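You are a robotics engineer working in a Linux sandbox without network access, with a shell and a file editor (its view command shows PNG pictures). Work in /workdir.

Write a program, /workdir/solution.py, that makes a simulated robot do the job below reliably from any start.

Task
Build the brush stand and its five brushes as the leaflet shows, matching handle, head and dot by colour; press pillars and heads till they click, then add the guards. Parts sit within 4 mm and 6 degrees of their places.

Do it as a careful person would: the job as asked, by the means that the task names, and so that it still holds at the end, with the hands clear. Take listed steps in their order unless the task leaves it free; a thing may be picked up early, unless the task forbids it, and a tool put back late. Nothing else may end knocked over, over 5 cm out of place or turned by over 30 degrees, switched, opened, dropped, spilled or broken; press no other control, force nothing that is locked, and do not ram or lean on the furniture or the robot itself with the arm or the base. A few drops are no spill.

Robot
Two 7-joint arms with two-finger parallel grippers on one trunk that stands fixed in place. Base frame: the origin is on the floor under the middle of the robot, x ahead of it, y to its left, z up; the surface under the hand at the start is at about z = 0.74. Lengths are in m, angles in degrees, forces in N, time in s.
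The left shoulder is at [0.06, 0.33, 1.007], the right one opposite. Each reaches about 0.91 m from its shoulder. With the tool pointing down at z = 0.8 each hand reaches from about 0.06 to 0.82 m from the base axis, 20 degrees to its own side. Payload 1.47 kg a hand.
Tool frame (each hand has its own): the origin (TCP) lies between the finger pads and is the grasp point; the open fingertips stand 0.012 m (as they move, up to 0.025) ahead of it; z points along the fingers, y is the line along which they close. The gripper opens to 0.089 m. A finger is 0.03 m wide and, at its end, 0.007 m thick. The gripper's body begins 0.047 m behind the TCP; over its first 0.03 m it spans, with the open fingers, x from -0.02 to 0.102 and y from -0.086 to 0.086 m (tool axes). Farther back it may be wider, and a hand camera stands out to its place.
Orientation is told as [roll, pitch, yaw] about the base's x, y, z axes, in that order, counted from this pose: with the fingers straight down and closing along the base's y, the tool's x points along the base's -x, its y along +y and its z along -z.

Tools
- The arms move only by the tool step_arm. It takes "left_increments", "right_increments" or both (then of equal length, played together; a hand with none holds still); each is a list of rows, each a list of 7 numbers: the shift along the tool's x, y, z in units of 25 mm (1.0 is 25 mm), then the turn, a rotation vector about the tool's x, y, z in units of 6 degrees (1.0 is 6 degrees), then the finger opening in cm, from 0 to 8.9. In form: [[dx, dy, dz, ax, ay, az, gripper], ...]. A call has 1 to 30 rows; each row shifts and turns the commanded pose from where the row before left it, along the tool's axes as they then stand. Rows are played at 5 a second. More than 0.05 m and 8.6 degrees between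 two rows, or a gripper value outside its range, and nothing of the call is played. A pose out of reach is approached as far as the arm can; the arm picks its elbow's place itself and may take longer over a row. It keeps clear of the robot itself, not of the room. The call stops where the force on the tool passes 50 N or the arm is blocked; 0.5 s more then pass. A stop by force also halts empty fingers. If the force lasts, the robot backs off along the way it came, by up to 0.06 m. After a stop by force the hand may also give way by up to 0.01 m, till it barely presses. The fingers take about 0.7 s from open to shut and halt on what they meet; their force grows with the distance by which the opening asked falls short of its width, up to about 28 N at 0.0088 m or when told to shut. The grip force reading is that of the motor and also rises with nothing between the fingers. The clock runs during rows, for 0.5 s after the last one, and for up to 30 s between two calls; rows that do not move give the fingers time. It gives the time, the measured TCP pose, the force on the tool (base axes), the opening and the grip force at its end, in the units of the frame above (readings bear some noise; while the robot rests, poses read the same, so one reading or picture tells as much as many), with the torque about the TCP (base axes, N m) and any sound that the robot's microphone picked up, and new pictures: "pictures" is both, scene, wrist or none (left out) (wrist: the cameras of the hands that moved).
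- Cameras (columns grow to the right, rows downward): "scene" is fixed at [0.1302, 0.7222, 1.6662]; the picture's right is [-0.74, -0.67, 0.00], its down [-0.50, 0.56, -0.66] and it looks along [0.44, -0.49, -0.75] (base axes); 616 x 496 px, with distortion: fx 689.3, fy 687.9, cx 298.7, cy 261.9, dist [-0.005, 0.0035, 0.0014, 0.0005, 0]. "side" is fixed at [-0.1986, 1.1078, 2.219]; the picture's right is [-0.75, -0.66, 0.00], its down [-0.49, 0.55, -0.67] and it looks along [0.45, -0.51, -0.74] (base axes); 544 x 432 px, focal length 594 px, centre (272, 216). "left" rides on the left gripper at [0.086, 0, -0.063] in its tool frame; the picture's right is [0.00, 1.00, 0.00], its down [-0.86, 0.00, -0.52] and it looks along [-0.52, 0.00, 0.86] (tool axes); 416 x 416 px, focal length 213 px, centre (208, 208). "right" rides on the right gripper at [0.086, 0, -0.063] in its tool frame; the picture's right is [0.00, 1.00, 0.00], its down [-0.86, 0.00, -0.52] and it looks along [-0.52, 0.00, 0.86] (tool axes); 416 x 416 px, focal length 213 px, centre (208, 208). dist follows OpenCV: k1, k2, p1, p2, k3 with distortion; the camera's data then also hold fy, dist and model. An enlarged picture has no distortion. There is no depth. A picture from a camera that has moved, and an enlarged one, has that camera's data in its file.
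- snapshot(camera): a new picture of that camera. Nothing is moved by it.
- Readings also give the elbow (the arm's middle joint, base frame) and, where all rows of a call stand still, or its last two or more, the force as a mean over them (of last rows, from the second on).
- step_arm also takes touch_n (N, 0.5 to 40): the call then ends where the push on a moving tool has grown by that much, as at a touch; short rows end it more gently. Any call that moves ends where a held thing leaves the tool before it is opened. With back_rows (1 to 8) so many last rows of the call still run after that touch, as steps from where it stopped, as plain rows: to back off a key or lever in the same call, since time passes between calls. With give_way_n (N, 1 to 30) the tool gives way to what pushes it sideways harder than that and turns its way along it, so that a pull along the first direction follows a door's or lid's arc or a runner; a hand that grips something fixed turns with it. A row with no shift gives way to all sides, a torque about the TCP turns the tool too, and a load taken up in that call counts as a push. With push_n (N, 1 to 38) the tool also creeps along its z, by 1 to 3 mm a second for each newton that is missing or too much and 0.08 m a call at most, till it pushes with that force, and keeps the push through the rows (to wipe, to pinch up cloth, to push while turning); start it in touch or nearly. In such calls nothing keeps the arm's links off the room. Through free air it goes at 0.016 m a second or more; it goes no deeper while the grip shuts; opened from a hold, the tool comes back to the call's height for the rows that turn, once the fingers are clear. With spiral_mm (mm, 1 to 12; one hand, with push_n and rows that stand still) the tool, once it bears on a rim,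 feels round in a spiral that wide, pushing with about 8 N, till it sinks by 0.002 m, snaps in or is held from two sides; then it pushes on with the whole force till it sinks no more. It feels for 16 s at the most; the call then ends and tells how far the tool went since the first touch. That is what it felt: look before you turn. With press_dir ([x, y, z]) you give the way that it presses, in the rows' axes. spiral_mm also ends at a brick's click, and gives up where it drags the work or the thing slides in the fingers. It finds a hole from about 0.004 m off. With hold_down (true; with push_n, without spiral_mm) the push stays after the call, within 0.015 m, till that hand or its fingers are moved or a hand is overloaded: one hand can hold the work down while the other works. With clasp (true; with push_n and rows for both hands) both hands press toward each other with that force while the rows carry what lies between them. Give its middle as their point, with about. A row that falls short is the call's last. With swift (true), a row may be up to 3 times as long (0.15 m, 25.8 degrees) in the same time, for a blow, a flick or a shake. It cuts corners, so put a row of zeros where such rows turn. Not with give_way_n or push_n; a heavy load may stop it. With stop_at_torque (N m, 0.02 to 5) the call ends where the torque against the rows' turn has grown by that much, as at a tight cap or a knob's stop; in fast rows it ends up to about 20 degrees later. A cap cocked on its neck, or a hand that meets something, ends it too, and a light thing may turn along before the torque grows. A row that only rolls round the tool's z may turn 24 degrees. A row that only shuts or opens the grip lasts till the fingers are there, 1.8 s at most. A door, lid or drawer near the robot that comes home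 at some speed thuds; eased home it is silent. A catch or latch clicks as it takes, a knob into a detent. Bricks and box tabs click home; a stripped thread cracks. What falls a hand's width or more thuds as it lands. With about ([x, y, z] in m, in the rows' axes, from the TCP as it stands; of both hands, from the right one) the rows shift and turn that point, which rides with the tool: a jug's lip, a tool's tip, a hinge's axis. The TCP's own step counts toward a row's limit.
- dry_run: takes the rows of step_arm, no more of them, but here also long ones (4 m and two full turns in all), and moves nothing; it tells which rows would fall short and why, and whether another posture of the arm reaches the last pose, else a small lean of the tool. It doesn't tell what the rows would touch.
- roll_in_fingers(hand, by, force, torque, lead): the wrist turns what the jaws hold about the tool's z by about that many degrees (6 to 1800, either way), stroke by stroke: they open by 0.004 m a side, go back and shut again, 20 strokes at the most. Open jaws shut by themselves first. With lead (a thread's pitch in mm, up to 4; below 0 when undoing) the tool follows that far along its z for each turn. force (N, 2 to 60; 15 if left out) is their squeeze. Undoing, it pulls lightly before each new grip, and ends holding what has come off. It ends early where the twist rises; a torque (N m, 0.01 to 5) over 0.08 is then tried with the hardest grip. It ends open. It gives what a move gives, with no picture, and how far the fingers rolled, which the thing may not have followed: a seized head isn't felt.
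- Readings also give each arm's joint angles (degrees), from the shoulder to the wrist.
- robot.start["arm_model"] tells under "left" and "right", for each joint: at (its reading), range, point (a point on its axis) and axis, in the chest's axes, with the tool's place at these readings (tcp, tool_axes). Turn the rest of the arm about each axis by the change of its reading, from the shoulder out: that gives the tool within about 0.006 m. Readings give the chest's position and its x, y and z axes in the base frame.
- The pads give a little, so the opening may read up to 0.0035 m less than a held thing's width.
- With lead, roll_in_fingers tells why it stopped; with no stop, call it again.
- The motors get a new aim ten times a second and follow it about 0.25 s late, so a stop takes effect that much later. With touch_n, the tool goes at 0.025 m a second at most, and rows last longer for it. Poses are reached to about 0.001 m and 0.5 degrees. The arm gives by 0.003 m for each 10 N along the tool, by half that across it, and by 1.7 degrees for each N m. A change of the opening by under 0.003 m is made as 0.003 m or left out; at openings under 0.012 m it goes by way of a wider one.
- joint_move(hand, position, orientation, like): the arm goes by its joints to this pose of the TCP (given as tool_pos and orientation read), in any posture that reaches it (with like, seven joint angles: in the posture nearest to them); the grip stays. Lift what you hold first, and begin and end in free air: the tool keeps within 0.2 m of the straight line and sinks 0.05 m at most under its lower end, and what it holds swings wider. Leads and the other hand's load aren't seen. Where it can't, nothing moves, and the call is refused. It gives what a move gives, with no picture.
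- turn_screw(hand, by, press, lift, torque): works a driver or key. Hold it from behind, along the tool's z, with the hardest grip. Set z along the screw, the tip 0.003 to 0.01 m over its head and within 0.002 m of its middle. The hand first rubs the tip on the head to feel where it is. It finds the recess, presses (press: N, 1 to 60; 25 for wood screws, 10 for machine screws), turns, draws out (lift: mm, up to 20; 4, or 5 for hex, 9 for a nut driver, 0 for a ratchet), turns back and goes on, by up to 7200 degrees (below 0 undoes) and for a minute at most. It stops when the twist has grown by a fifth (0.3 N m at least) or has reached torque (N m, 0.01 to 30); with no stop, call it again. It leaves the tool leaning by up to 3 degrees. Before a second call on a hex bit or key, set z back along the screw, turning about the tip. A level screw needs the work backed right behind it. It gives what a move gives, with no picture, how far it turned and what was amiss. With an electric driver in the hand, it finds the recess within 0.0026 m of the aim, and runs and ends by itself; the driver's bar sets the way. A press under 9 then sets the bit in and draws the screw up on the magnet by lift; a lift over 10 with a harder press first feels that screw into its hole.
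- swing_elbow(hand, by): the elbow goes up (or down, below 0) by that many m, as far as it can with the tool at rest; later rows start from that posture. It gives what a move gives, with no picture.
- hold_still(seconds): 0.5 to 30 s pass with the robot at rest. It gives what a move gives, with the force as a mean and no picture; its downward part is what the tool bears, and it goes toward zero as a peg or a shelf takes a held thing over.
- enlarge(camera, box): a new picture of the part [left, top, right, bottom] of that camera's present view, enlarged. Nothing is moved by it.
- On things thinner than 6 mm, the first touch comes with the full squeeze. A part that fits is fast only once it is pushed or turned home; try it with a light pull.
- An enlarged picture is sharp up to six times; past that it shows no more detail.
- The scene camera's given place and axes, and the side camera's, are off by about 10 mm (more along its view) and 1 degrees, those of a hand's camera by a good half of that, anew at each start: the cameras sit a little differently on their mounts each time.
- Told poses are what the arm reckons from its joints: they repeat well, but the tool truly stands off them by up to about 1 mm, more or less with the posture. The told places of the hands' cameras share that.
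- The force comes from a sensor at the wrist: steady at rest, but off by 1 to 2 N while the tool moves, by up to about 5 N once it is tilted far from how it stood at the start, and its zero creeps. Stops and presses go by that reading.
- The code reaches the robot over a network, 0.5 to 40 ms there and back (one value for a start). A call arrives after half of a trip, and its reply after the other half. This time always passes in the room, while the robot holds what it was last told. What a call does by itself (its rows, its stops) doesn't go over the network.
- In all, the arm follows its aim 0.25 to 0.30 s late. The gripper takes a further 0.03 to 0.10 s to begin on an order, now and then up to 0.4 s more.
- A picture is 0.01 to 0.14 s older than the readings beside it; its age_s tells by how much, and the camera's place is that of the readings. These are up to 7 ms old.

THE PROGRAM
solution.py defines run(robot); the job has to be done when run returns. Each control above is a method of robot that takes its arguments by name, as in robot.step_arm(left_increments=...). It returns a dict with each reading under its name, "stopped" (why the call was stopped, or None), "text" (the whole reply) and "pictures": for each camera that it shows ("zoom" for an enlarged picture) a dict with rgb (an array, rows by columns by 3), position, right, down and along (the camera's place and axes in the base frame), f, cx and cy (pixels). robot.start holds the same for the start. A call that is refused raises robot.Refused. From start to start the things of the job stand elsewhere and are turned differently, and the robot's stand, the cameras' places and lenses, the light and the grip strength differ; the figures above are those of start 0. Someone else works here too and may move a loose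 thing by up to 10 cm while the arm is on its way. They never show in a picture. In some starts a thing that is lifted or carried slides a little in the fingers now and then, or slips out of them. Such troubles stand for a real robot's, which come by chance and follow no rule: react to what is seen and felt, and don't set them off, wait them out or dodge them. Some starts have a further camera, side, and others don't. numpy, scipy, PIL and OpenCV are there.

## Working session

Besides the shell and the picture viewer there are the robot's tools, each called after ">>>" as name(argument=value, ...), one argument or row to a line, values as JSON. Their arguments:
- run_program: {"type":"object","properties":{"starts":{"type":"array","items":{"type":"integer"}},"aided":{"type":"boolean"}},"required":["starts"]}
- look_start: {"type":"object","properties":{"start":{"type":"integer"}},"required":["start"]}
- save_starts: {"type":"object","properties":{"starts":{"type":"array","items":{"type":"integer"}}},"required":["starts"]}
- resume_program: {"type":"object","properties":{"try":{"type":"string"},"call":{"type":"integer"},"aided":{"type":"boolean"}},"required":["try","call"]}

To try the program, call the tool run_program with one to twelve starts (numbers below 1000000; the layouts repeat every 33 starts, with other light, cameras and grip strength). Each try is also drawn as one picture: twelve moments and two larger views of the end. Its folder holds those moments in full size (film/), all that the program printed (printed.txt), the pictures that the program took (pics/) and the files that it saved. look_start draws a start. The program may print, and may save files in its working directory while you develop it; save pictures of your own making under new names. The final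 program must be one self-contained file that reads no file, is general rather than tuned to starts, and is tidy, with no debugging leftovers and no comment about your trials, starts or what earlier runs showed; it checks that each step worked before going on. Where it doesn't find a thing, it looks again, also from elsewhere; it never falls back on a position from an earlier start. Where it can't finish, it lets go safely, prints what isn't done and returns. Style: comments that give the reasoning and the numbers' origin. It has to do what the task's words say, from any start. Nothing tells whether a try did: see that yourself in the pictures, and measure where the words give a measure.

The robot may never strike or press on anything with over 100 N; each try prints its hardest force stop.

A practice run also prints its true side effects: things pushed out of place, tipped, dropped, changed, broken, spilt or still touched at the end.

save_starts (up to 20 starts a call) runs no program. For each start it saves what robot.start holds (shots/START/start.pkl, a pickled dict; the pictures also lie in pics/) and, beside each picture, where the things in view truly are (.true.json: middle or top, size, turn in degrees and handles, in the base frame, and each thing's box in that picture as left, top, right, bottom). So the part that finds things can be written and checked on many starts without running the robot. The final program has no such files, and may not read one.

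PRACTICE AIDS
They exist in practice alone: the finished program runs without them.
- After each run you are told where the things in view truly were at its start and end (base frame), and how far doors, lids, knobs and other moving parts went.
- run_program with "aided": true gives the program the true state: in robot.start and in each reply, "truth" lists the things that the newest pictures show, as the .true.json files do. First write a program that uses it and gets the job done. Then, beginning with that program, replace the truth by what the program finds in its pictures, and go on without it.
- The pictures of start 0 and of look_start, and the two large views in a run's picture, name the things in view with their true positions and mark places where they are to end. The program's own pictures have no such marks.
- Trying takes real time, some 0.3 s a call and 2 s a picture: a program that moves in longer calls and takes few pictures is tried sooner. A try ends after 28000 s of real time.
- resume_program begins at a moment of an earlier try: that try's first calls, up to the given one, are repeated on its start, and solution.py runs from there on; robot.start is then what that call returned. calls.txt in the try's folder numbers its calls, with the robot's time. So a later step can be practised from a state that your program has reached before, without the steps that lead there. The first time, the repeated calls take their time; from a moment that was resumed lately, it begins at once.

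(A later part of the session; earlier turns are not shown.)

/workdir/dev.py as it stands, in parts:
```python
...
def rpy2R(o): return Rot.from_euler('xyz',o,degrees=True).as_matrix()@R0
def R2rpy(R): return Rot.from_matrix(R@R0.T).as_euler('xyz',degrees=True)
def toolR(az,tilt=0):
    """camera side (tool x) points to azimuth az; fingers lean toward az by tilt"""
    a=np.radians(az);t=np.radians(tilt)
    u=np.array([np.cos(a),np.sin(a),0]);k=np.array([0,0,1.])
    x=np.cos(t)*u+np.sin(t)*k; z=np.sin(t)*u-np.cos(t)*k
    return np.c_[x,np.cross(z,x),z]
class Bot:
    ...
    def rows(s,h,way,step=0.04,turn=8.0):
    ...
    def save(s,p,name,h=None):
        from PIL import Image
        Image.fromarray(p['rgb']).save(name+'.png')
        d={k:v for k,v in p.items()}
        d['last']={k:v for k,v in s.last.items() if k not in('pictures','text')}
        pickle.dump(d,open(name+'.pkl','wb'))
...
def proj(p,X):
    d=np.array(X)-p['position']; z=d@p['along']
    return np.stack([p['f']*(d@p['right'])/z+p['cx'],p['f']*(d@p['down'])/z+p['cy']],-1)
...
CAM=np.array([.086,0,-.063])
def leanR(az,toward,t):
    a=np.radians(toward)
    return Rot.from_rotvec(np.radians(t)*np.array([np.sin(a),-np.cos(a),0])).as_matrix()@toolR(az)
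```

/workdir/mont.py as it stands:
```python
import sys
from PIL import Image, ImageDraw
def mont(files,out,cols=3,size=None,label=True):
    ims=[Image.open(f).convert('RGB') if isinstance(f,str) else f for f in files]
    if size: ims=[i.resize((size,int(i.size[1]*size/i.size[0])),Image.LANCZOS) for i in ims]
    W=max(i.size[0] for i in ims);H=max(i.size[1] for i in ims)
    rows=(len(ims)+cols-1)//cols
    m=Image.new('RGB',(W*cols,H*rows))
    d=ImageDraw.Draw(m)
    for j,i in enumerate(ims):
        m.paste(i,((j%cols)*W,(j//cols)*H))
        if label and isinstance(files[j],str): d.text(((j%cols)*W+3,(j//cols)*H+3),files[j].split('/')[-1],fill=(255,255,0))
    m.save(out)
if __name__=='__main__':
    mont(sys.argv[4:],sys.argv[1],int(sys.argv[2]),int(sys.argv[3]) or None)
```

View /workdir/tmp/a.png

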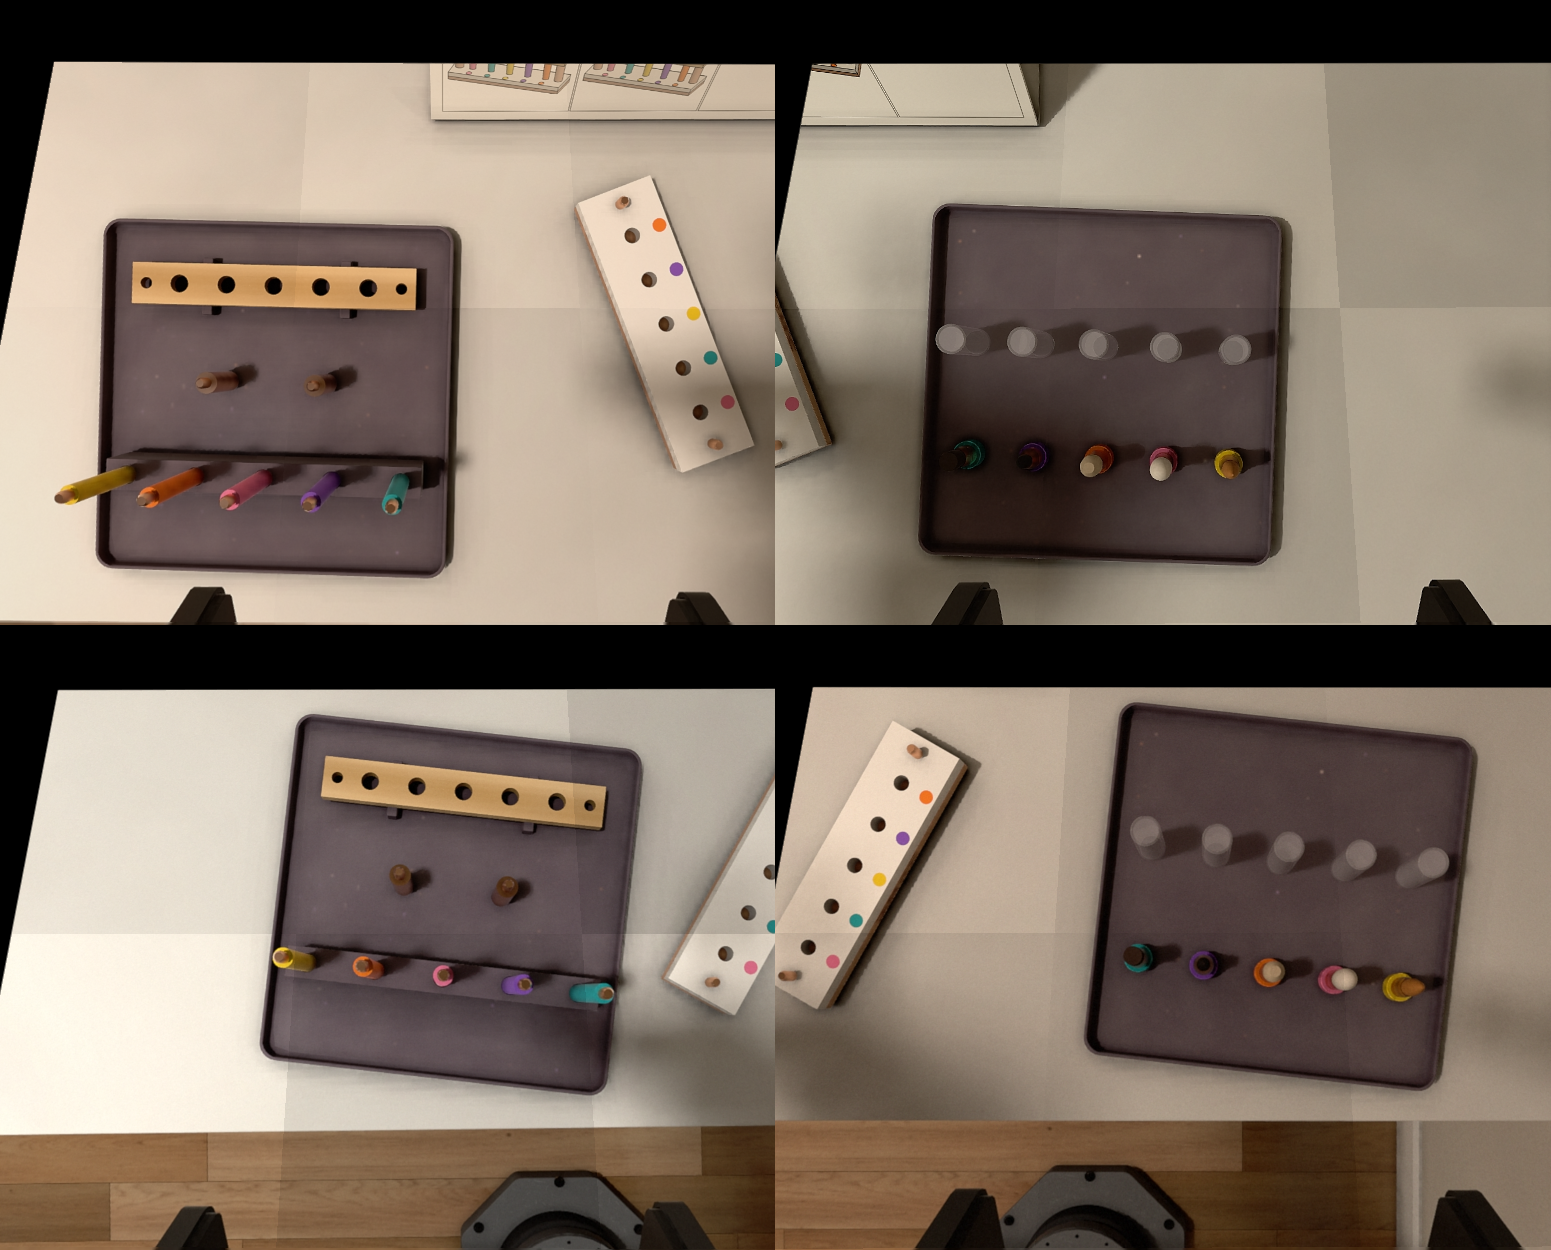

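```bash
cd /workdir; cat runs/011_start2/solution.py; cat runs/011_start2/printed.txt | cut -c1-230 | sed -n 1,45p; python - <<'E'
import pickle
d=pickle.load(open('shots/14/start.pkl','rb'))
print([j['range'] for j in d['arm_model']['left']['joints']] if 'joints' in d['arm_model']['left'] else d['arm_model']['left'])
print(d.keys()); print(d['pictures']['left'].keys())
E
python mont.py tmp/a.png 2 0 shots/14/pics/000_side.png shots/14/pics/000_scene.png
```

```text
import sys,os
sys.path.insert(0,'/workdir')
from dev import *
def press(b,h,dz=0.003,n=14):
    p0,R=b.pose(h); tot=np.zeros(6)
    rad=p0[:2]-[.06,-.33]; rad/=np.linalg.norm(rad)
    for i in range(n):
        p,Q=b.pose(h); F=np.array(b.last[h+'_wrist_force'])
        d=np.array([*((p0-p)[:2]*0.6+F[:2]*0.0001-rad*dz*0.18),-dz])
        rv=np.degrees(Rot.from_matrix(Q.T@R).as_rotvec())*0.6/6
        row=np.r_[Q.T@d/.025,rv]; tot+=row
        r=b.call('step_arm',h,**{h+'_increments':[[*row,b.g[h]]]})
        if 'heard' in r['text'] or r[h+'_wrist_force'][2]>38: break
    k=1-0.005/(dz*(i+1))
    b.call('step_arm',h,**{h+'_increments':[[*(-tot*k/2),b.g[h]]]*2})
def run(robot):
    b=Bot(robot);h='right'
    c=np.array([.537,.0235]); a=np.radians(-107); u=np.array([np.cos(a),np.sin(a)])
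    t0=np.array([.561,-.197]); d=(np.array([.573,-.353])-t0)/3
    slot={0:1,1:3,2:4,3:0,4:2}
    for i,tilt in ((4,0),(1,20),(0,20),(2,0)):
        R=toolR(0,tilt); Rt=toolR(60,tilt)
        off=np.array([-0.0085,0,0.781]) if tilt else np.array([0,0,0.7795])
        offt=Rt@R.T@(off-[0,0,.744])+[0,0,.744]
        x,y=t0+i*d; t=c+u*0.037*(slot[i]-2)
        b.go(h,[([*b.pose(h)[0][:2],0.92],None,3.0),([x,y,0.92],R,None),(off+[x,y,0.04],R,None)])
        b.go(h,[(off+[x,y,0],R,None)],step=0.02)
        b.grip(h,0)
        zoom_at(b,h,[x,y,0.755],0.04,f'e{i}_grip')
        b.go(h,[(off+[x,y,0.15],R,None),(offt+[*t,0.15],Rt,None),(offt+[*t,0.1],Rt,None)])
        zoom_at(b,h,[*t,0.84],0.04,f'e{i}_over')
        b.go(h,[(offt+[*t,0.08],Rt,None)],step=0.003,touch_n=3)
        press(b,h)
        zoom_at(b,h,[*t,0.84],0.04,f'e{i}_press')
        b.grip(h,3.0)
    b.go(h,[([*t,0.92],Rt,None)])
step_arm right t 184.5 pos [0.577, -0.4044, 0.8207] [0.0, 0.0, 180.0] F [-0.3, -0.2, 0.4] w 0.0305 0.0 q [ -6  21  -2 115   1  44  -9] None [] real 2.1
step_arm right t 185.7 pos [0.5769, -0.4054, 0.7784] [0.0, 0.0, 180.0] F [-0.3, -0.1, 0.3] w 0.0305 0.0 q [ -6  26  -2 116   2  38  -9] None [] real 1.0
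step_arm right t 186.9 pos [0.5769, -0.4053, 0.7795] [0.0, 0.0, 180.0] F [-0.1, 0.0, 0.2] w 0.0159 28.5 q [ -6  26  -2 116   2  38  -9] None [] real 1.4
step_arm right t 191.1 pos [0.5373, 0.0242, 0.8792] [0.1, 0.2, -120.0] F [-0.3, 0.0, 0.7] w 0.0159 27.7 q [ 22  30  18  93 -11  59 -17] None [] real 5.8
step_arm right t 192.7 pos [0.5376, 0.0231, 0.8709] [0.1, 0.1, -120.1] F [-0.1, 0.0, 0.6] w 0.0159 27.8 q [ 22  30  18  94 -11  58 -17] stopped in row 5 (right hand): the force on the tool changed by as much as was asked; the comm
step_arm right t 193.5 pos [0.5375, 0.0239, 0.8707] [0.2, 0.3, -120.1] F [-0.2, -0.1, 4.0] w 0.0159 27.6 q [ 22  30  18  94 -11  57 -17] None [] real 2.5
step_arm right t 194.3 pos [0.5378, 0.0233, 0.8702] [0.3, 0.5, -120.1] F [-0.1, 0.1, 6.3] w 0.0159 28.1 q [ 22  30  18  94 -11  57 -17] None [] real 1.9
step_arm right t 195.2 pos [0.5379, 0.0229, 0.8692] [0.0, -0.1, -120.1] F [0.1, -0.4, 9.4] w 0.0159 27.9 q [ 22  30  18  94 -11  58 -17] None [] real 2.7
step_arm right t 196.2 pos [0.5371, 0.0238, 0.8692] [0.5, 0.3, -120.1] F [-0.4, -0.8, 12.9] w 0.0159 28.0 q [ 22  30  18  94 -11  57 -16] None [] real 2.5
step_arm right t 197.0 pos [0.539, 0.0234, 0.8687] [0.1, 0.6, -120.2] F [-0.2, 0.1, 16.3] w 0.0159 27.8 q [ 21  30  18  94 -11  57 -17] None [] real 2.0
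step_arm right t 197.8 pos [0.5375, 0.0236, 0.8687] [0.3, 0.6, -120.2] F [0.0, 0.2, 18.8] w 0.0159 27.2 q [ 22  30  18  94 -11  57 -16] None [] real 1.8
step_arm right t 198.6 pos [0.5373, 0.0238, 0.8673] [0.1, 0.2, -120.1] F [-0.1, 0.2, 20.9] w 0.0159 27.4 q [ 22  30  18  94 -11  57 -16] None [] real 1.8
step_arm right t 199.4 pos [0.5381, 0.0238, 0.8671] [0.3, 0.4, -120.1] F [-0.2, -0.2, 25.0] w 0.0159 28.1 q [ 22  30  18  94 -11  57 -16] None [] real 1.9
step_arm right t 200.2 pos [0.5375, 0.0229, 0.8658] [0.3, 0.5, -120.2] F [0.1, 0.0, 27.7] w 0.0159 28.3 q [ 22  30  18  95 -11  56 -16] None [] real 1.9
step_arm right t 201.0 pos [0.5378, 0.0241, 0.8653] [0.5, 0.1, -120.2] F [-0.1, -0.2, 29.9] w 0.0159 27.9 q [ 22  31  18  94 -11  57 -16] None [] real 1.9
step_arm right t 202.0 pos [0.5372, 0.0223, 0.8618] [-0.1, -0.1, -119.7] F [-0.5, -0.3, 1.5] w 0.0159 28.2 q [ 22  31  18  94 -11  57 -17] stopped in row 1 (right hand): the force on the tool passed its limit at 50 N (the readings
step_arm right t 203.0 pos [0.5417, 0.0278, 0.8886] [0.6, 0.7, -119.7] F [-2.3, -1.3, -0.4] w 0.0159 27.9 q [ 22  30  18  92 -11  60 -17] None ['stops so far: 1, the hardest at 50 N'] real 2.5
step_arm right t 204.1 pos [0.5428, 0.0282, 0.8892] [0.5, 1.3, -119.7] F [-0.4, -0.3, 0.3] w 0.0297 0.1 q [ 22  29  19  92 -10  59 -17] None ['stops so far: 1, the hardest at 50 N'] real 1.7
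step_arm right t 207.1 pos [0.555, -0.2494, 0.8213] [0.1, 20.0, 179.7] F [-1.1, -0.7, -0.2] w 0.0297 0.1 q [  7  11   1 138 -17  11  24] None ['stops so far: 1, the hardest at 50 N'] real 2.4
step_arm right t 208.3 pos [0.5576, -0.2493, 0.7816] [0.1, 20.0, -179.8] F [-0.2, -0.1, 0.4] w 0.0297 0.0 q [ 10  18  -3 138 -21   5  28] None ['stops so far: 1, the hardest at 50 N'] real 1.1
step_arm right t 209.3 pos [0.5575, -0.2491, 0.7818] [0.1, 20.0, -179.8] F [-0.7, -0.4, 0.2] w 0.0159 27.8 q [ 10  18  -3 138 -21   5  28] None ['stops so far: 1, the hardest at 50 N'] real 1.1
step_arm right t 212.8 pos [0.5216, -0.0191, 0.8805] [0.0, 20.3, -120.2] F [-0.6, -0.2, 0.1] w 0.0159 28.1 q [ 16  13  16 123  13  27 -39] None ['stops so far: 1, the hardest at 50 N'] real 4.6
step_arm right t 214.6 pos [0.5222, -0.019, 0.8729] [0.1, 20.4, -120.2] F [-0.6, -0.3, -0.1] w 0.0157 28.7 q [ 16  14  16 124  13  26 -39] stopped in row 5 (right hand): the force on the tool changed by as much as was asked; the c
step_arm right t 215.4 pos [0.5219, -0.0189, 0.873] [0.3, 20.2, -120.0] F [-0.3, -0.2, 4.0] w 0.0157 27.6 q [ 16  14  16 124  12  26 -39] None ['stops so far: 1, the hardest at 50 N'] real 1.7
step_arm right t 216.2 pos [0.522, -0.0193, 0.8721] [0.4, 20.4, -120.0] F [-0.4, -0.2, 6.1] w 0.0157 28.0 q [ 16  14  16 124  12  25 -39] None ['stops so far: 1, the hardest at 50 N'] real 1.6
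step_arm right t 217.1 pos [0.523, -0.0193, 0.8717] [0.2, 20.6, -120.2] F [-0.5, -0.1, 9.1] w 0.0157 27.6 q [ 16  14  16 124  13  25 -39] None ['stops so far: 1, the hardest at 50 N'] real 2.1
step_arm right t 217.9 pos [0.5231, -0.0195, 0.8713] [0.2, 20.9, -120.2] F [-0.2, 0.0, 12.5] w 0.0157 27.8 q [ 16  14  17 124  14  25 -40] None ['stops so far: 1, the hardest at 50 N'] real 1.5
step_arm right t 218.7 pos [0.5231, -0.0185, 0.8709] [0.3, 21.1, -120.2] F [0.1, -0.2, 15.8] w 0.0157 27.8 q [ 16  14  17 124  14  24 -40] None ['stops so far: 1, the hardest at 50 N'] real 1.8
step_arm right t 219.4 pos [0.5229, -0.019, 0.8697] [0.3, 20.8, -120.1] F [-0.6, -0.3, 18.6] w 0.0157 28.1 q [ 16  14  17 124  13  25 -40] None ['stops so far: 1, the hardest at 50 N'] real 2.0
step_arm right t 220.2 pos [0.5225, -0.0187, 0.8695] [0.4, 20.7, -120.1] F [-0.3, -0.2, 20.8] w 0.0157 28.0 q [ 16  14  16 124  13  25 -39] None ['stops so far: 1, the hardest at 50 N'] real 1.9
step_arm right t 221.1 pos [0.5225, -0.0186, 0.8689] [0.4, 20.5, -119.7] F [-0.5, -0.3, 24.9] w 0.0157 28.2 q [ 16  14  17 124  13  25 -39] None ['stops so far: 1, the hardest at 50 N'] real 2.1
step_arm right t 221.9 pos [0.5213, -0.02, 0.8652] [0.1, 20.3, -120.4] F [-0.3, -1.1, 22.6] w 0.0157 27.4 q [ 16  14  16 124  13  24 -39] None ['heard: snap', 'stops so far: 1, the hardest at 50 N'] real 2.1
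step_arm right t 222.9 pos [0.5206, -0.021, 0.8679] [-0.4, 19.8, -120.2] F [-0.3, -0.1, -0.2] w 0.0157 27.3 q [ 16  14  16 124  13  26 -39] None ['stops so far: 1, the hardest at 50 N'] real 2.6
step_arm right t 224.4 pos [0.5209, -0.0202, 0.869] [-0.3, 19.8, -120.2] F [-0.6, -0.3, 0.3] w 0.0297 0.1 q [ 16  14  16 123  13  26 -39] None ['stops so far: 1, the hardest at 50 N'] real 2.1
step_arm right t 227.8 pos [0.5522, -0.1973, 0.8202] [0.0, 20.0, -179.7] F [-0.4, -0.2, -0.4] w 0.0297 0.1 q [ 13  12   1 136 -22  13  35] None ['stops so far: 1, the hardest at 50 N'] real 2.0
step_arm right t 228.8 pos [0.5533, -0.1966, 0.7824] [-0.1, 20.1, 179.8] F [-0.6, -0.3, 0.5] w 0.0297 0.1 q [ 17  19  -4 135 -28   7  41] None ['stops so far: 1, the hardest at 50 N'] real 0.9
step_arm right t 230.0 pos [0.5531, -0.1967, 0.7822] [0.0, 20.1, 179.8] F [-0.7, -0.6, 0.4] w 0.0157 27.4 q [ 17  19  -4 135 -28   7  41] None ['stops so far: 1, the hardest at 50 N'] real 1.2
step_arm right t 233.5 pos [0.5435, 0.0515, 0.8801] [0.2, 19.9, -120.0] F [-0.6, -0.1, 0.2] w 0.0157 27.6 q [ 19  23  19 110   1  30 -26] None ['stops so far: 1, the hardest at 50 N'] real 4.1
step_arm right t 235.2 pos [0.5442, 0.0521, 0.8733] [0.2, 19.9, -120.0] F [-0.4, -0.2, 0.5] w 0.0157 28.2 q [ 19  24  19 110   1  29 -25] stopped in row 5 (right hand): the force on the tool changed by as much as was asked; the co
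step_arm right t 236.0 pos [0.5435, 0.0518, 0.8733] [0.3, 20.2, -119.9] F [0.0, -0.5, 3.8] w 0.0157 27.5 q [ 19  24  19 110   1  29 -26] None ['stops so far: 1, the hardest at 50 N'] real 1.7
step_arm right t 236.8 pos [0.5445, 0.052, 0.8725] [0.1, 20.1, -120.0] F [-0.2, 0.0, 6.2] w 0.0157 28.0 q [ 19  24  19 110   1  29 -26] None ['stops so far: 1, the hardest at 50 N'] real 1.9
step_arm right t 237.6 pos [0.5448, 0.052, 0.8721] [0.2, 20.3, -119.9] F [-0.3, -0.2, 8.9] w 0.0157 28.0 q [ 19  24  19 110   1  28 -26] None ['stops so far: 1, the hardest at 50 N'] real 2.0
step_arm right t 238.4 pos [0.5441, 0.0518, 0.8717] [0.3, 20.3, -119.9] F [-0.2, -0.3, 11.3] w 0.0157 28.5 q [ 19  24  19 110   1  28 -26] None ['stops so far: 1, the hardest at 50 N'] real 2.2
step_arm right t 239.2 pos [0.5447, 0.0523, 0.8713] [0.5, 20.6, -119.8] F [-0.2, -0.4, 14.8] w 0.0157 28.2 q [ 19  24  19 110   1  28 -26] None ['stops so far: 1, the hardest at 50 N'] real 2.3
step_arm right t 240.0 pos [0.5439, 0.0523, 0.8701] [0.3, 20.3, -119.9] F [-0.3, 0.0, 16.6] w 0.0157 28.1 q [ 19  24  19 110   1  28 -26] None ['stops so far: 1, the hardest at 50 N'] real 2.2
{'at': [52.51, -42.68, -29.54, 126.7, -19.44, 91.75, -150.72], 'range': [[-175.0, 175.0], [-116.0, 118.0], [-175.0, 175.0], [-3.0, 181.0], [-175.0, 175.0], [-95.0, 178.0], [-175.0, 175.0]], 'point': [[0.06, 0.33, 0.0], [0.06, 0.33, 0.0], [-0.0609, 0.4876, 0.2154], [-0.0199, 0.4767, 0.2464], [0.2894, 0.3335, 0.3309], [0.2894, 0.3335, 0.3309], [0.3559, 0.2961, 0.2341]], 'axis': [[0.0, 0.0, -1.0], [0.7934, 0.6087, 0.0], [0.4126, -0.5379, -0.7351], [0.4697, 0.8171, -0.3342], [-0.8724, 0.4877, -0.0336], [0.488, 0.8728, -0.0018], [-0.0017, 0.003, 1.0]], 'slides': [False, False, False, False, False, False, False], 'tcp': [0.3561, 0.2957, 0.0843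], 'tool_axes': [[-1.0, -0.0012, -0.0017], [-0.0012, 1.0, -0.003], [0.0017, -0.003, -1.0]]}
dict_keys(['stopped', 'text', 'time_s', 'left_tool_pos', 'left_orientation', 'left_wrist_force', 'left_moment', 'left_grip_width', 'left_gripper_force', 'left_joint angles', 'left_elbow', 'right_tool_pos', 'right_orientation', 'right_wrist_force', 'right_moment', 'right_grip_width', 'right_gripper_force', 'right_joint angles', 'right_elbow', 'chest position', 'chest axes', 'pictures', 'arm_model'])
dict_keys(['position', 'right', 'down', 'along', 'f', 'cx', 'cy', 'age_s', 'rgb'])
```

View /workdir/tmp/a.png

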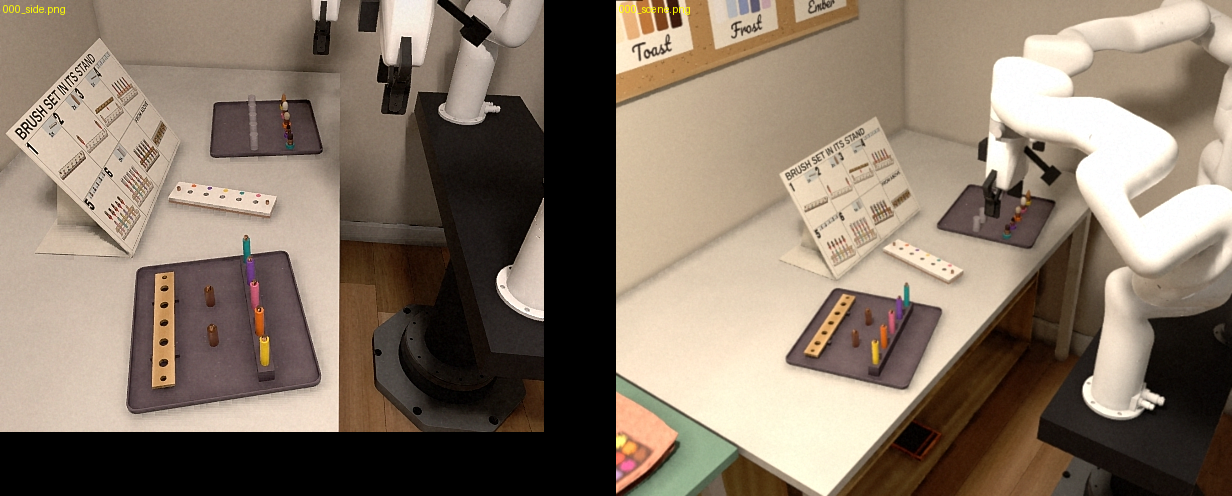

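```bash
cd /workdir; cat > tmp/plan.py <<'E'
import sys;sys.path.insert(0,'/workdir')
from dev import *
import json,glob,cv2
SH={'left':np.array([.06,.33,1.007]),'right':np.array([.06,-.33,1.007])}
def reach(h,p,R):
    z=R[:,2];d=p-.247*z-SH[h];a=d@z;return np.hypot(a,np.linalg.norm(d-a*z)-.076)
def unit(a): return np.array([np.cos(np.radians(a)),np.sin(np.radians(a))])
def rect(c,a,l,w): return np.array([c+i*l/2*unit(a)+j*w/2*unit(a+90) for i,j in((1,1),(-1,1),(-1,-1),(1,-1))])
def gap(A,B):
    g=-9
    for P,Q in((A,B),(B,A)):
        for i in range(4):
            e=P[(i+1)%4]-P[i];n=np.array([e[1],-e[0]])/np.linalg.norm(e)
            g=max(g,((Q-P[i])@n).min())
    return g
def layout(s):
    T={}
    for f in glob.glob(f'shots/{s}/pics/*.true.json'):
        for t in json.load(open(f))['things']: T[(t['name'],tuple(t['centre']))]=t
    g=lambda n:[t for k,t in T.items() if n in k[0]]
    b=g('base')[0];H=g('handle');G=g('guard')
    al=H[0]['yaw']+90;ar=G[0]['yaw']+90
    return np.array(b['centre'][:2]),b['yaw'],np.mean([t['centre'][:2] for t in H],0)+.07*unit(al),al,np.mean([t['centre'][:2] for t in G],0)-.02*unit(ar),ar
def tilt_needed(h,xy,z,row=None,off=40):
    rad=np.degrees(np.arctan2(*(xy-SH[h][:2])[::-1]))
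    azs=[rad] if row is None else [a for a in rad+np.arange(-80,81,5) if abs((a-row+90)%180-90)<=off]
    for t in range(0,50,2):
        for az in azs:
            R=toolR(az,t)
            if reach(h,np.r_[xy,z-.018]-.018*R[:,2],R)<=.635: return t
    return 99
def tilts(c,a):
    return (max(tilt_needed('left',c+k*.1*unit(a),.80) for k in(-1,1)),max(tilt_needed('right',c+k*.074*unit(a),.88,a) for k in(-1,1)))
for s in range(32):
    c,a,cl,al,cr,ar=layout(s)
    L,Rr=rect(cl,al,.28,.28),rect(cr,ar,.28,.28)
    hull=cv2.convexHull(np.float32(np.vstack([L,Rr,rect(c,a,.226,.06)])))
    best=[]
    for x in np.arange(.45,.8,.01):
      for y in np.arange(c[1]-.12,c[1]+.12,.01):
        for b in range(0,180,10):
            q=np.array([x,y])
            cost=max([np.linalg.norm(q+k*.1*unit(b)-SH['left'][:2]) for k in(-1,1)]+[np.linalg.norm(q+k*.074*unit(b)-SH['right'][:2]) for k in(-1,1)])
            best.append((cost,x,y,b))
    best.sort()
    for cost,x,y,b in best:
        q=np.array([x,y]);P=rect(q,b,.226,.06)
        if min(gap(P,L),gap(P,Rr))>.015 and all(cv2.pointPolygonTest(hull,tuple(map(float,p)),True)>=-0.001 for p in P): break
    print(s,c,a,'gap now %.3f trays %.3f'%(min(gap(rect(c,a,.226,.06),L),gap(rect(c,a,.226,.06),Rr)),gap(L,Rr)),tilts(c,a),'->',q.round(2),b,'%.3f'%cost,tilts(q,b),'shift %.2f'%np.linalg.norm(q-c))
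E
python tmp/plan.py
```

```text
0 [0.683 0.119] -17.0 gap now 0.057 trays 0.272 (12, 26) -> [0.6  0.12] 130 0.707 (0, 4) shift 0.08
1 [0.695 0.099] 21.0 gap now 0.079 trays 0.315 (10, 32) -> [0.6  0.08] 130 0.687 (0, 0) shift 0.10
2 [0.537 0.024] -107.0 gap now 0.067 trays 0.331 (0, 0) -> [ 0.53 -0.01] 80 0.627 (0, 0) shift 0.03
3 [0.649 0.159] -20.0 gap now 0.085 trays 0.291 (2, 26) -> [0.63 0.13] 130 0.737 (0, 12) shift 0.04
4 [ 0.718 -0.021] -39.0 gap now 0.080 trays 0.334 (34, 16) -> [0.64 0.01] 90 0.717 (2, 4) shift 0.08
5 [0.698 0.028] 142.0 gap now 0.033 trays 0.254 (22, 16) -> [0.55 0.03] 90 0.653 (0, 0) shift 0.15
6 [ 0.675 -0.105] 164.0 gap now 0.074 trays 0.314 (36, 4) -> [ 0.64 -0.06] 60 0.716 (2, 0) shift 0.05
7 [0.602 0.056] 158.0 gap now 0.092 trays 0.298 (0, 2) -> [0.52 0.04] 90 0.637 (0, 0) shift 0.08
8 [0.655 0.014] -163.0 gap now 0.071 trays 0.302 (10, 14) -> [ 0.56 -0.01] 80 0.649 (0, 0) shift 0.10
9 [0.544 0.14 ] 134.0 gap now 0.034 trays 0.284 (0, 0) -> [0.54 0.13] 130 0.674 (0, 0) shift 0.01
10 [ 0.655 -0.06 ] -21.0 gap now 0.017 trays 0.287 (24, 2) -> [0.58 0.01] 90 0.668 (0, 0) shift 0.10
11 [ 0.739 -0.004] 147.0 gap now 0.052 trays 0.256 (40, 22) -> [0.57 0.02] 90 0.661 (0, 0) shift 0.17
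12 [0.72  0.084] 29.0 gap now 0.063 trays 0.294 (16, 38) -> [0.6  0.07] 90 0.721 (0, 6) shift 0.12
13 [0.668 0.044] 138.0 gap now 0.046 trays 0.262 (14, 10) -> [0.55 0.03] 100 0.647 (0, 0) shift 0.12
14 [0.649 0.136] -8.0 gap now 0.106 trays 0.345 (2, 24) -> [0.49 0.07] 100 0.628 (0, 0) shift 0.17
15 [0.762 0.061] 162.0 gap now 0.051 trays 0.243 (38, 38) -> [0.63 0.05] 90 0.729 (0, 8) shift 0.13
16 [0.61  0.034] -82.0 gap now 0.027 trays 0.328 (0, 0) -> [0.52 0.01] 90 0.622 (0, 0) shift 0.09
17 [ 0.643 -0.039] -139.0 gap now 0.029 trays 0.286 (4, 6) -> [0.57 0.01] 90 0.660 (0, 0) shift 0.09
18 [0.672 0.035] -51.0 gap now 0.025 trays 0.274 (14, 8) -> [0.61 0.03] 100 0.693 (0, 0) shift 0.06
19 [ 0.759 -0.065] -10.0 gap now 0.060 trays 0.262 (99, 26) -> [ 0.63 -0.08] 80 0.754 (10, 0) shift 0.13
20 [0.607 0.091] 81.0 gap now 0.044 trays 0.334 (0, 10) -> [0.62 0.05] 100 0.711 (0, 4) shift 0.04
21 [0.611 0.026] 134.0 gap now 0.056 trays 0.302 (4, 0) -> [0.48 0.02] 90 0.594 (0, 0) shift 0.13
22 [0.682 0.12 ] 149.0 gap now 0.053 trays 0.276 (10, 26) -> [0.55 0.12] 90 0.717 (0, 4) shift 0.13
23 [0.662 0.012] 161.0 gap now 0.045 trays 0.278 (16, 10) -> [ 0.62 -0.03] 70 0.693 (0, 0) shift 0.06
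24 [0.654 0.133] 177.0 gap now 0.048 trays 0.291 (4, 26) -> [0.49 0.05] 90 0.627 (0, 0) shift 0.18
25 [0.68  0.097] 174.0 gap now 0.091 trays 0.255 (12, 26) -> [0.63 0.1 ] 130 0.720 (0, 8) shift 0.05
26 [ 0.622 -0.076] 119.0 gap now 0.019 trays 0.289 (18, 0) -> [ 0.59 -0.04] 80 0.692 (0, 0) shift 0.05
27 [0.753 0.004] -30.0 gap now 0.038 trays 0.300 (44, 28) -> [ 0.62 -0.01] 90 0.710 (0, 0) shift 0.13
28 [ 0.649 -0.062] -57.0 gap now 0.032 trays 0.306 (22, 0) -> [ 0.63 -0.03] 70 0.704 (0, 2) shift 0.04
29 [0.699 0.072] -147.0 gap now 0.074 trays 0.324 (10, 30) -> [0.63 0.02] 90 0.712 (0, 4) shift 0.09
30 [ 0.527 -0.075] -74.0 gap now 0.033 trays 0.284 (0, 0) -> [ 0.56 -0.04] 60 0.645 (0, 0) shift 0.04
31 [0.709 0.104] 143.0 gap now 0.042 trays 0.286 (18, 30) -> [0.63 0.1 ] 90 0.764 (0, 14) shift 0.08
```

```bash
cd /workdir; cat > proto.py <<'E'
import sys,os,pickle,time
sys.path.insert(0,'/workdir')
import numpy as np, cv2
from scipy.spatial.transform import Rotation as Rot
from dev import rpy2R,R2rpy,toolR,leanR,proj,CAM
from PIL import Image
LOG=None
def log(*a):
    global LOG
    if LOG is None: LOG=open('log.txt','w')
    print(*a,file=LOG,flush=True)
UP=np.array([0,0,1.])
SH={'left':np.array([.06,.33,1.007]),'right':np.array([.06,-.33,1.007])}
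def unit(a): return np.array([np.cos(np.radians(a)),np.sin(np.radians(a)),0])
def wrap(a,p=360): return (a+p/2)%p-p/2
def rect(c,a,l,w): return np.array([(c+i*l/2*unit(a)+j*w/2*unit(a+90))[:2] for i,j in((1,1),(-1,1),(-1,-1),(1,-1))])
def gap(A,B):
    g=-9
    for P,Q in((A,B),(B,A)):
        for i in range(4):
            e=P[(i+1)%4]-P[i];n=np.array([e[1],-e[0]])/np.linalg.norm(e)
            g=max(g,((Q-P[i])@n).min())
    return g
class Arm:
    def __init__(s,robot,h):
        s.r=robot;s.h=h;s.take(robot.start);s.opening=min(.089,s.width);s.n=0
    def take(s,r):
        h=s.h;s.last=r
        s.pos=np.array(r[h+'_tool_pos']);s.rot=rpy2R(r[h+'_orientation']);s.force=np.array(r[h+'_wrist_force']);s.width=r[h+'_grip_width']
        return r
    def note(s,name,r):
        h=s.h
        extra=[l for l in r['text'].split('\n') if not l.startswith(('left_','right_','chest','time_s','left joints','right joints','stopped','stops so'))]
        log(name,h[0],r['time_s'],r[h+'_tool_pos'],r[h+'_orientation'],'F',r[h+'_wrist_force'],'w',r[h+'_grip_width'],r[h+'_gripper_force'],r['stopped'] or '',extra or '')
    def reach(s,p,R):
        z=R[:,2];d=p-.247*z-SH[s.h];a=d@z;return np.hypot(a,np.linalg.norm(d-a*z)-.076)
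    def radial(s,p): return np.degrees(np.arctan2(p[1]-SH[s.h][1],p[0]-SH[s.h][0]))
    def move(s,*way,step=.04,loaded=False,**kw):
        p,R=s.aim if loaded else (s.pos,s.rot);rows=[]
        for q,Q in way:
            rv=Rot.from_matrix(R.T@Q).as_rotvec()
            n=max(1,int(np.ceil(max(np.linalg.norm(q-p)/step,np.degrees(np.linalg.norm(rv))/8))))
            dR=Rot.from_rotvec(rv/n).as_matrix()
            for i in range(n):
                rows.append([float(v) for v in(*(R.T@(q-p)/n/.025),*(np.degrees(rv)/n/6),s.opening*100)]);R=R@dR
            p=q
        s.aim=p,R
        for i in range(0,len(rows),30):
            r=s.take(s.r.step_arm(**{s.h+'_increments':rows[i:i+30]},**kw));s.note('move',r)
            if r['stopped']: break
        return r['stopped']
    def settle(s,p,R):
        for _ in range(3):
            if np.linalg.norm((s.pos-p)[:2])<.0005: break
            s.move((p,R))
    def grip(s,o):
        s.opening=o;r=s.take(s.r.step_arm(**{s.h+'_increments':[[0,0,0,0,0,0,o*100]]}));s.note('grip',r)
    def jm(s,p,R):
        r=s.take(s.r.joint_move(hand=s.h,position=list(map(float,p)),orientation=list(map(float,R2rpy(R))),like=[0,0,0,100,0,75,0]));s.note('jm',r)
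    def look(s,X,half,name):
        if X is None: r=s.r.snapshot(camera=s.h);p=r['pictures'][s.h]
        else:
            R=s.rot;cam={'position':s.pos+R@CAM,'right':R@[0,1,0.],'down':R@[-.855,0,-.519],'along':R@[-.519,0,.855],'f':213.3,'cx':208,'cy':208}
            u=proj(cam,X);h=min(207,max(35,half*213.3/((X-cam['position'])@cam['along'])));u=np.clip(u,h,416-h)
            r=s.r.enlarge(camera=s.h,box=[float(v) for v in(u[0]-h,u[1]-h,u[0]+h,u[1]+h)]);p=r['pictures']['zoom']
        d=dict(p);d['last']={k:v for k,v in s.last.items() if k not in('pictures','text','arm_model')};d['truth']=r.get('truth',[]);d['hand']=s.h
        pickle.dump(d,open(name+'.pkl','wb'));Image.fromarray(p['rgb']).save(name+'.png')
        log('LOOK',name,len(d['truth']))
        return d['truth']
    def press(s,limit,travel):
        p0,R=s.pos.copy(),s.rot.copy();s.aim=p0,R;out=unit(s.radial(p0))
        for i in range(24):
            dz=.003 if s.force[2]<34 else .002
            d=(p0-s.pos)*.6*[1,1,0]-out*dz*.18-dz*UP
            rv=Rot.from_matrix(R@s.rot.T).as_rotvec()*.6
            st=s.move((s.aim[0]+d,Rot.from_rotvec(rv).as_matrix()@s.aim[1]),loaded=True)
            if st: return 'stop'
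            if 'snap' in s.last['text'] or s.force[2]>limit or p0[2]-s.pos[2]>travel: break
        ok='snap' in s.last['text']
        s.move((np.r_[p0[:2],s.pos[2]+.001],R),step=.015,loaded=True)
        return ok
def find(T,name,near=None):
    c=[t for t in T if name in t['name']]
    if not c: return None
    return min(c,key=lambda t:np.linalg.norm(np.array(t['centre'])[:2]-near[:2])) if near is not None else c[0]
def P(t,z): return np.array([*t['centre'][:2],z])
def grasp(foot,R,tip,t):
    tipz=tip+.0075*np.tan(np.radians(t))
    return foot+UP*tipz-.025*R[:,2]
class Lost(Exception): pass
def run(robot):
    L,Rt=Arm(robot,'left'),Arm(robot,'right')
    def park(a): a.move((np.array([.45,.5 if a is L else -.5,1.03]),toolR(0)))
    for a,y in((L,.3),(Rt,-.25)): a.jm([.6,y,1.03],toolR(0,20))
    TL=L.look(None,0,'L_s');TR=Rt.look(None,0,'R_s')
    H=[t for t in TL if 'handle' in t['name']];G=[t for t in TR if 'guard' in t['name']]
    al=H[0]['yaw']+90;ar=G[0]['yaw']+90
    cl=np.mean([P(t,.75) for t in H],0)+.07*unit(al);cr=np.mean([P(t,.75) for t in G],0)-.02*unit(ar)
    TL=L.look(cl,.18,'L_t');TR=Rt.look(cr,.18,'R_t')
    mid=(cl+cr)/2
    park(L)
    R=toolR(0,20);Rt.move((np.array([mid[0]-.08,mid[1],1.05]),R))
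    Rt.look(None,0,'R_gap');B=find(Rt.look(mid,.22,'R_gapz'),'base')
    c=P(B,.756)
    for a in(Rt,L):
        rad=a.radial(c)
        for k,(daz,dist,lean) in enumerate([(-80,.21,20),(0,.21,25),(80,.21,20),(0,.31,20)]):
            R=leanR(rad+daz,rad,lean)
            ray=R@np.array([-np.sin(np.radians(13)),0,np.cos(np.radians(13))])
            a.move((c-dist*ray-R@CAM,R));B=find(a.look(c,.11,f'{a.h[0].upper()}_c{k}'),'base') or B
        if a is Rt: park(a)
    c=P(B,.756);yaw=B['yaw']
    TA,TB=rect(cl,al,.28,.28),rect(cr,ar,.28,.28)
    hull=cv2.convexHull(np.float32(np.vstack([TA,TB,rect(c,yaw,.226,.06)])))
    best=[]
    for x in np.arange(.45,.8,.01):
      for y in np.arange(c[1]-.12,c[1]+.12,.01):
        for b in range(0,180,10):
            q=np.array([x,y,.756])
            best.append((max([np.linalg.norm((q+k*.1*unit(b)-SH['left'])[:2]) for k in(-1,1)]+[np.linalg.norm((q+k*.074*unit(b)-SH['right'])[:2]) for k in(-1,1)]),x,y,b))
    for cost,x,y,b in sorted(best):
        q=np.array([x,y,.756]);Q=rect(q,b,.226,.06)
        if min(gap(Q,TA),gap(Q,TB))>.015 and all(cv2.pointPolygonTest(hull,tuple(map(float,p)),True)>=-0.001 for p in Q): break
    a=min((L,Rt),key=lambda a:np.linalg.norm(c-SH[a.h]))
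    if a is Rt: park(L)
    turn=wrap(b-yaw,180);az=min((yaw+k*180 for k in(-2,-1,0,1,2)),key=lambda z:abs(z+turn/2-a.radial(c)))
    for t in range(0,30,2):
        R=toolR(az,t);g=c+UP*(-.011+.012*np.sin(np.radians(t)))-.02*R[:,2]
        if max(a.reach(g,R),a.reach(g+.05*UP,R))<.637: break
    log('BASE',c,yaw,'->',q,b,a.h,az,t)
    a.opening=.089;a.move((g+.1*UP,R),(g+.05*UP,R));B=find(a.look(c,.12,'base_hover'),'base')
    g=g+P(B,.756)-c;c=P(B,.756)
    a.move((g+.03*UP,R));a.move((g,R),step=.01,touch_n=4);a.grip(0);a.look(c,.12,'base_grip')
    Z=Rot.from_euler('z',turn,degrees=True).as_matrix();g2=q+Z@(g-c)
    a.move((g+.02*UP,R));a.move((g2+.02*UP,Z@R),step=.02);a.look(q,.12,'base_over')
    a.move((g2-.003*UP,Z@R),step=.005,touch_n=8);a.grip(.085);a.move((g2+.12*UP,Z@R))
    B=find(a.look(q,.12,'base_done'),'base')
    for b_ in (a,L if a is Rt else Rt):
        c=P(B,.756);yaw=B['yaw'];spot=c+.018*unit(yaw+90);R=toolR(wrap(yaw,180))
        if b_.reach(spot+.05*UP,R)<.645:
            b_.opening=0;b_.move((spot+.12*UP,R),(spot+.04*UP,R));b_.move((spot+.015*UP,R),step=.003,touch_n=3);log('TOUCH',b_.h,b_.pos[2]-.756)
            b_.move((spot+.12*UP,R))
        park(b_)
    S={'B':B}
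    def base(T):
        S['B']=find(T,'base') or S['B'];return P(S['B'],.756),S['B']['yaw']
    def transfer(a,tag,name,foot,local,seat,tip,width,height,carry,row,snap,over):
        c,yaw=base([]);dest=c+local*unit(yaw);dest[2]=seat
        rad=a.radial(dest)
        if row is None: azs=[rad]
        else: azs=sorted([z for z in rad+np.arange(-80,81,5) if 20<=abs(wrap(z-yaw,180))<=40],key=lambda z:abs(z-rad))
        for t in range(0,32,2):
            R=toolR(a.radial(foot),t);Q=toolR(azs[0],t)
            if all(a.reach(grasp(p,r,tip,t)+dz*UP,r)<.637 for p,r,dz in((foot,R,0),(foot,R,carry-foot[2]),(dest,Q,0),(dest,Q,carry-seat))): break
        log('PART',tag,name,foot,dest,'tilt',t,'az',azs[0])
        a.opening=width+.016;g=grasp(foot,R,tip,t);hov=(height-tip+.015)*UP
        hi=max(g[2]+hov[2],carry+.025)
        a.move((np.r_[a.pos[:2],max(a.pos[2],hi)],a.rot),(np.r_[g[:2],hi],R),(g+hov,R))
        for k in range(3):
            T=a.look(foot+UP*height/2,max(.035,height*.6),f'{tag}_hover'+'x'*k);th=find(T,name,foot)
            if th is None and 'head' in name: break
            if th is None:
                a.move((np.r_[g[:2],1.0],R));th=find(a.look(None,0,f'{tag}_search'),name,foot)
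                if th is None: raise Lost(tag)
            new=P(th,th['foot_top_z'][0]);d=np.linalg.norm(new-foot);foot=new;g=grasp(foot,R,tip,t)
            if d<.004: break
            log('MOVED',tag,th);a.move((np.r_[a.pos[:2],hi],R),(np.r_[g[:2],hi],R),(g+hov,R))
        a.move((g+hov,R));a.move((g+.004*UP,R),step=.01,touch_n=4);a.move((g,R));a.grip(0)
        th=find(a.look(foot+UP*height/2,max(.035,height*.6),f'{tag}_grip'),name,foot)
        if abs(a.width-width)>.002: log('MISS',tag);a.grip(.04);a.move((np.r_[g[:2],hi],R));raise Lost(tag)
        hold=a.rot.T@(foot-a.pos);log('HOLD',hold,th)
        a.move((g+.025*UP,R));st=a.move((g+(carry-foot[2])*UP,R))
        g2=dest-Q@hold
        st=st or a.move((g2+(carry-seat)*UP,Q),(g2+(over+.02)*UP,Q))
        if st or a.width<width-.003:
            log('SLIPPED',tag);a.look(None,0,f'{tag}_slip');T=robot.snapshot(camera='scene')['truth'];log([t for t in T if name in t['name']]);raise Lost(tag)
        c2,yaw2=base(a.look(c+UP*(.04 if seat>.8 or 'handle' in name else 0),.13,f'{tag}_stand'))
        if np.linalg.norm(c2-c)>.003: log('BASEMOVED',c2,yaw2)
        dest=c2+local*unit(yaw2);dest[2]=seat
        now=a.pos+a.rot@hold
        a.look(dest+UP*(over-.01),.03,f'{tag}_target')
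        th=find(a.look(now+UP*height/2,max(.03,height*.6),f'{tag}_over'),name,now)
        if th:
            off=np.array(th['centre'])-(now+UP*height/2);log('INHAND',tag,(a.rot.T@off*1000).round(1),th)
            if np.linalg.norm(off)>.002 and np.linalg.norm(off)<.03: log('SLID',tag);hold=hold+a.rot.T@off
        g2=dest-Q@hold
        a.move((g2+(over+.003)*UP,Q));a.settle(g2+(over+.003)*UP,Q)
        a.move((g2-.003*UP,Q),step=.005,touch_n=3);log('DEPTH',tag,round((a.pos[2]-g2[2])*1000,1))
        if snap: r=a.press(45,.014);log('SNAP',tag,r,round((a.pos[2]-g2[2])*1000,1))
        a.grip(width+.007)
        a.move((np.r_[a.pos[:2],g2[2]+hov[2]+.005],Q))
        th=find(a.look(dest+UP*height/2,max(.035,height*.6),f'{tag}_done'),name,dest);log('DONE',tag,dest.round(4),th)
    def guarded(f,*a):
        try: f(*a)
        except Lost as e: print('lost',e)
    for i,th in enumerate([t for t in TL if 'pillar' in t['name']]):
        guarded(transfer,L,f'p{i}','pillar',P(th,.744),(-.1,.1)[i],.756,.016,.016,.045,.85,None,True,.009)
    def plate():
        a=L;th=find(TL,'plate');c0=P(th,.756);y0=wrap(th['yaw']+90,180)-90
        c,yaw=base([]);y1=wrap(yaw+90,180)-90
        for t in range(0,24,2):
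            R=leanR(y0,y0+90,t);g=c0-.0195*R[:,2]+.002*UP*(t==0)*-1+ (-.002*UP*0)
            g=c0+.004*R[:,2]*(t>0)-.0235*R[:,2]+(-.0075*UP if t==0 else 0)
            Q=leanR(y1,y1+90,t);g2=c+.039*UP+Q@R.T@(g-c0)
            if max(a.reach(g,R),a.reach(g+.1*UP,R),a.reach(g2+.03*UP,Q))<.644: break
        log('PLATE',c0,y0,y1,t)
        a.opening=.05;a.move((np.r_[a.pos[:2],.9],a.rot),(np.r_[g[:2],.9],R),(g+.07*UP,R))
        th=find(a.look(c0,.13,'pl_hover'),'plate');g=g+P(th,.756)-c0;c0=P(th,.756)
        a.opening=.044;a.move((g+.02*UP,R));a.move((g,R),step=.005,touch_n=3);a.grip(0);a.look(c0,.13,'pl_grip')
        hold=a.rot.T@(c0-a.pos)
        a.move((g+.1*UP,R));g2=c+.039*UP-Q@hold;side=-.045*unit(y1+90)
        st=a.move((np.r_[(g2+side)[:2],g[2]+.1],Q),(g2+side+.04*UP,Q))
        if st or a.width<.028:
            log('SLIPPED plate');a.look(None,0,'pl_slip');log([t for t in robot.snapshot(camera='scene')['truth'] if 'plate' in t['name']]);raise Lost('plate')
        c,yaw=base(a.look(c,.13,'pl_stand'));now=a.pos+a.rot@hold
        th=find(a.look(now,.13,'pl_over'),'plate');off=np.array(th['centre'])-now;log('INHAND plate',(a.rot.T@off*1000).round(1),th)
        if np.linalg.norm(off)>.002: log('SLID plate');hold=hold+a.rot.T@off
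        Q=Rot.from_euler('z',wrap(yaw-th['yaw'],180),degrees=True).as_matrix()@a.rot;g2=c+.039*UP-Q@hold
        a.move((g2+.03*UP,Q),(g2+.013*UP,Q));a.settle(g2+.013*UP,Q);a.look(c+.04*UP,.13,'pl_above')
        a.move((g2-.003*UP,Q),step=.005,touch_n=3);log('DEPTH plate',round((a.pos[2]-g2[2])*1000,1))
        a.grip(.042);a.move((a.pos+.08*UP,Q));log('DONE plate',c,yaw,find(a.look(c+.04*UP,.13,'pl_done'),'plate'))
    guarded(plate)
    cols=['pink','teal','yellow','purple','orange']
    def order(a):
        c,yaw=base([]);return sorted(range(5),key=lambda i:np.linalg.norm((c+(i-2)*.037*unit(yaw)-SH[a.h])[:2]))
    for i in order(L):
        guarded(transfer,L,f'h{i}',cols[i]+' brush handle',P(find(TL,cols[i]+' brush handle'),.744),(i-2)*.037,.748,.060,.0128,.088,.85,None,False,.05)
    L.move((L.pos+.05*UP,L.rot));park(L)
    for i in order(Rt):
        T=robot.snapshot(camera='scene')['truth']
        k=['teal','purple','orange','pink','yellow'].index(cols[i])
        foot=cr-.07*unit(ar)+(2-k)*.052*unit(ar+90);foot[2]=.744
        guarded(transfer,Rt,f'e{i}',cols[i]+{'pink':' blending','teal':' flat top'}.get(cols[i],' xx')+' brush head',foot,(i-2)*.037,.828,.0105,.0159,.046,.89,1,True,.008)
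    for i,th in zip(order(Rt),sorted(G,key=lambda t:-t['centre'][1])):
        guarded(transfer,Rt,f'g{i}','guard',P(th,.744),(i-2)*.037,.8375,.026,.022,.041,.89,1,False,.037)
    c,yaw=base([])
    for k,daz in enumerate((90,-90)):
        R=toolR(wrap(yaw+daz),0)
        if abs(wrap(yaw+daz))<100:
            Rt.move((Rt.pos*[1,1,0]+.97*UP,Rt.rot),(c*[1,1,0]+.97*UP,R));Rt.look(c+.08*UP,.12,f'end{k}')
    park(Rt)
E
cat > solution.py <<'E'
import sys
sys.path.insert(0,'/workdir')
from proto import run
E
python -c "import proto"
```

```text
(no output)
```

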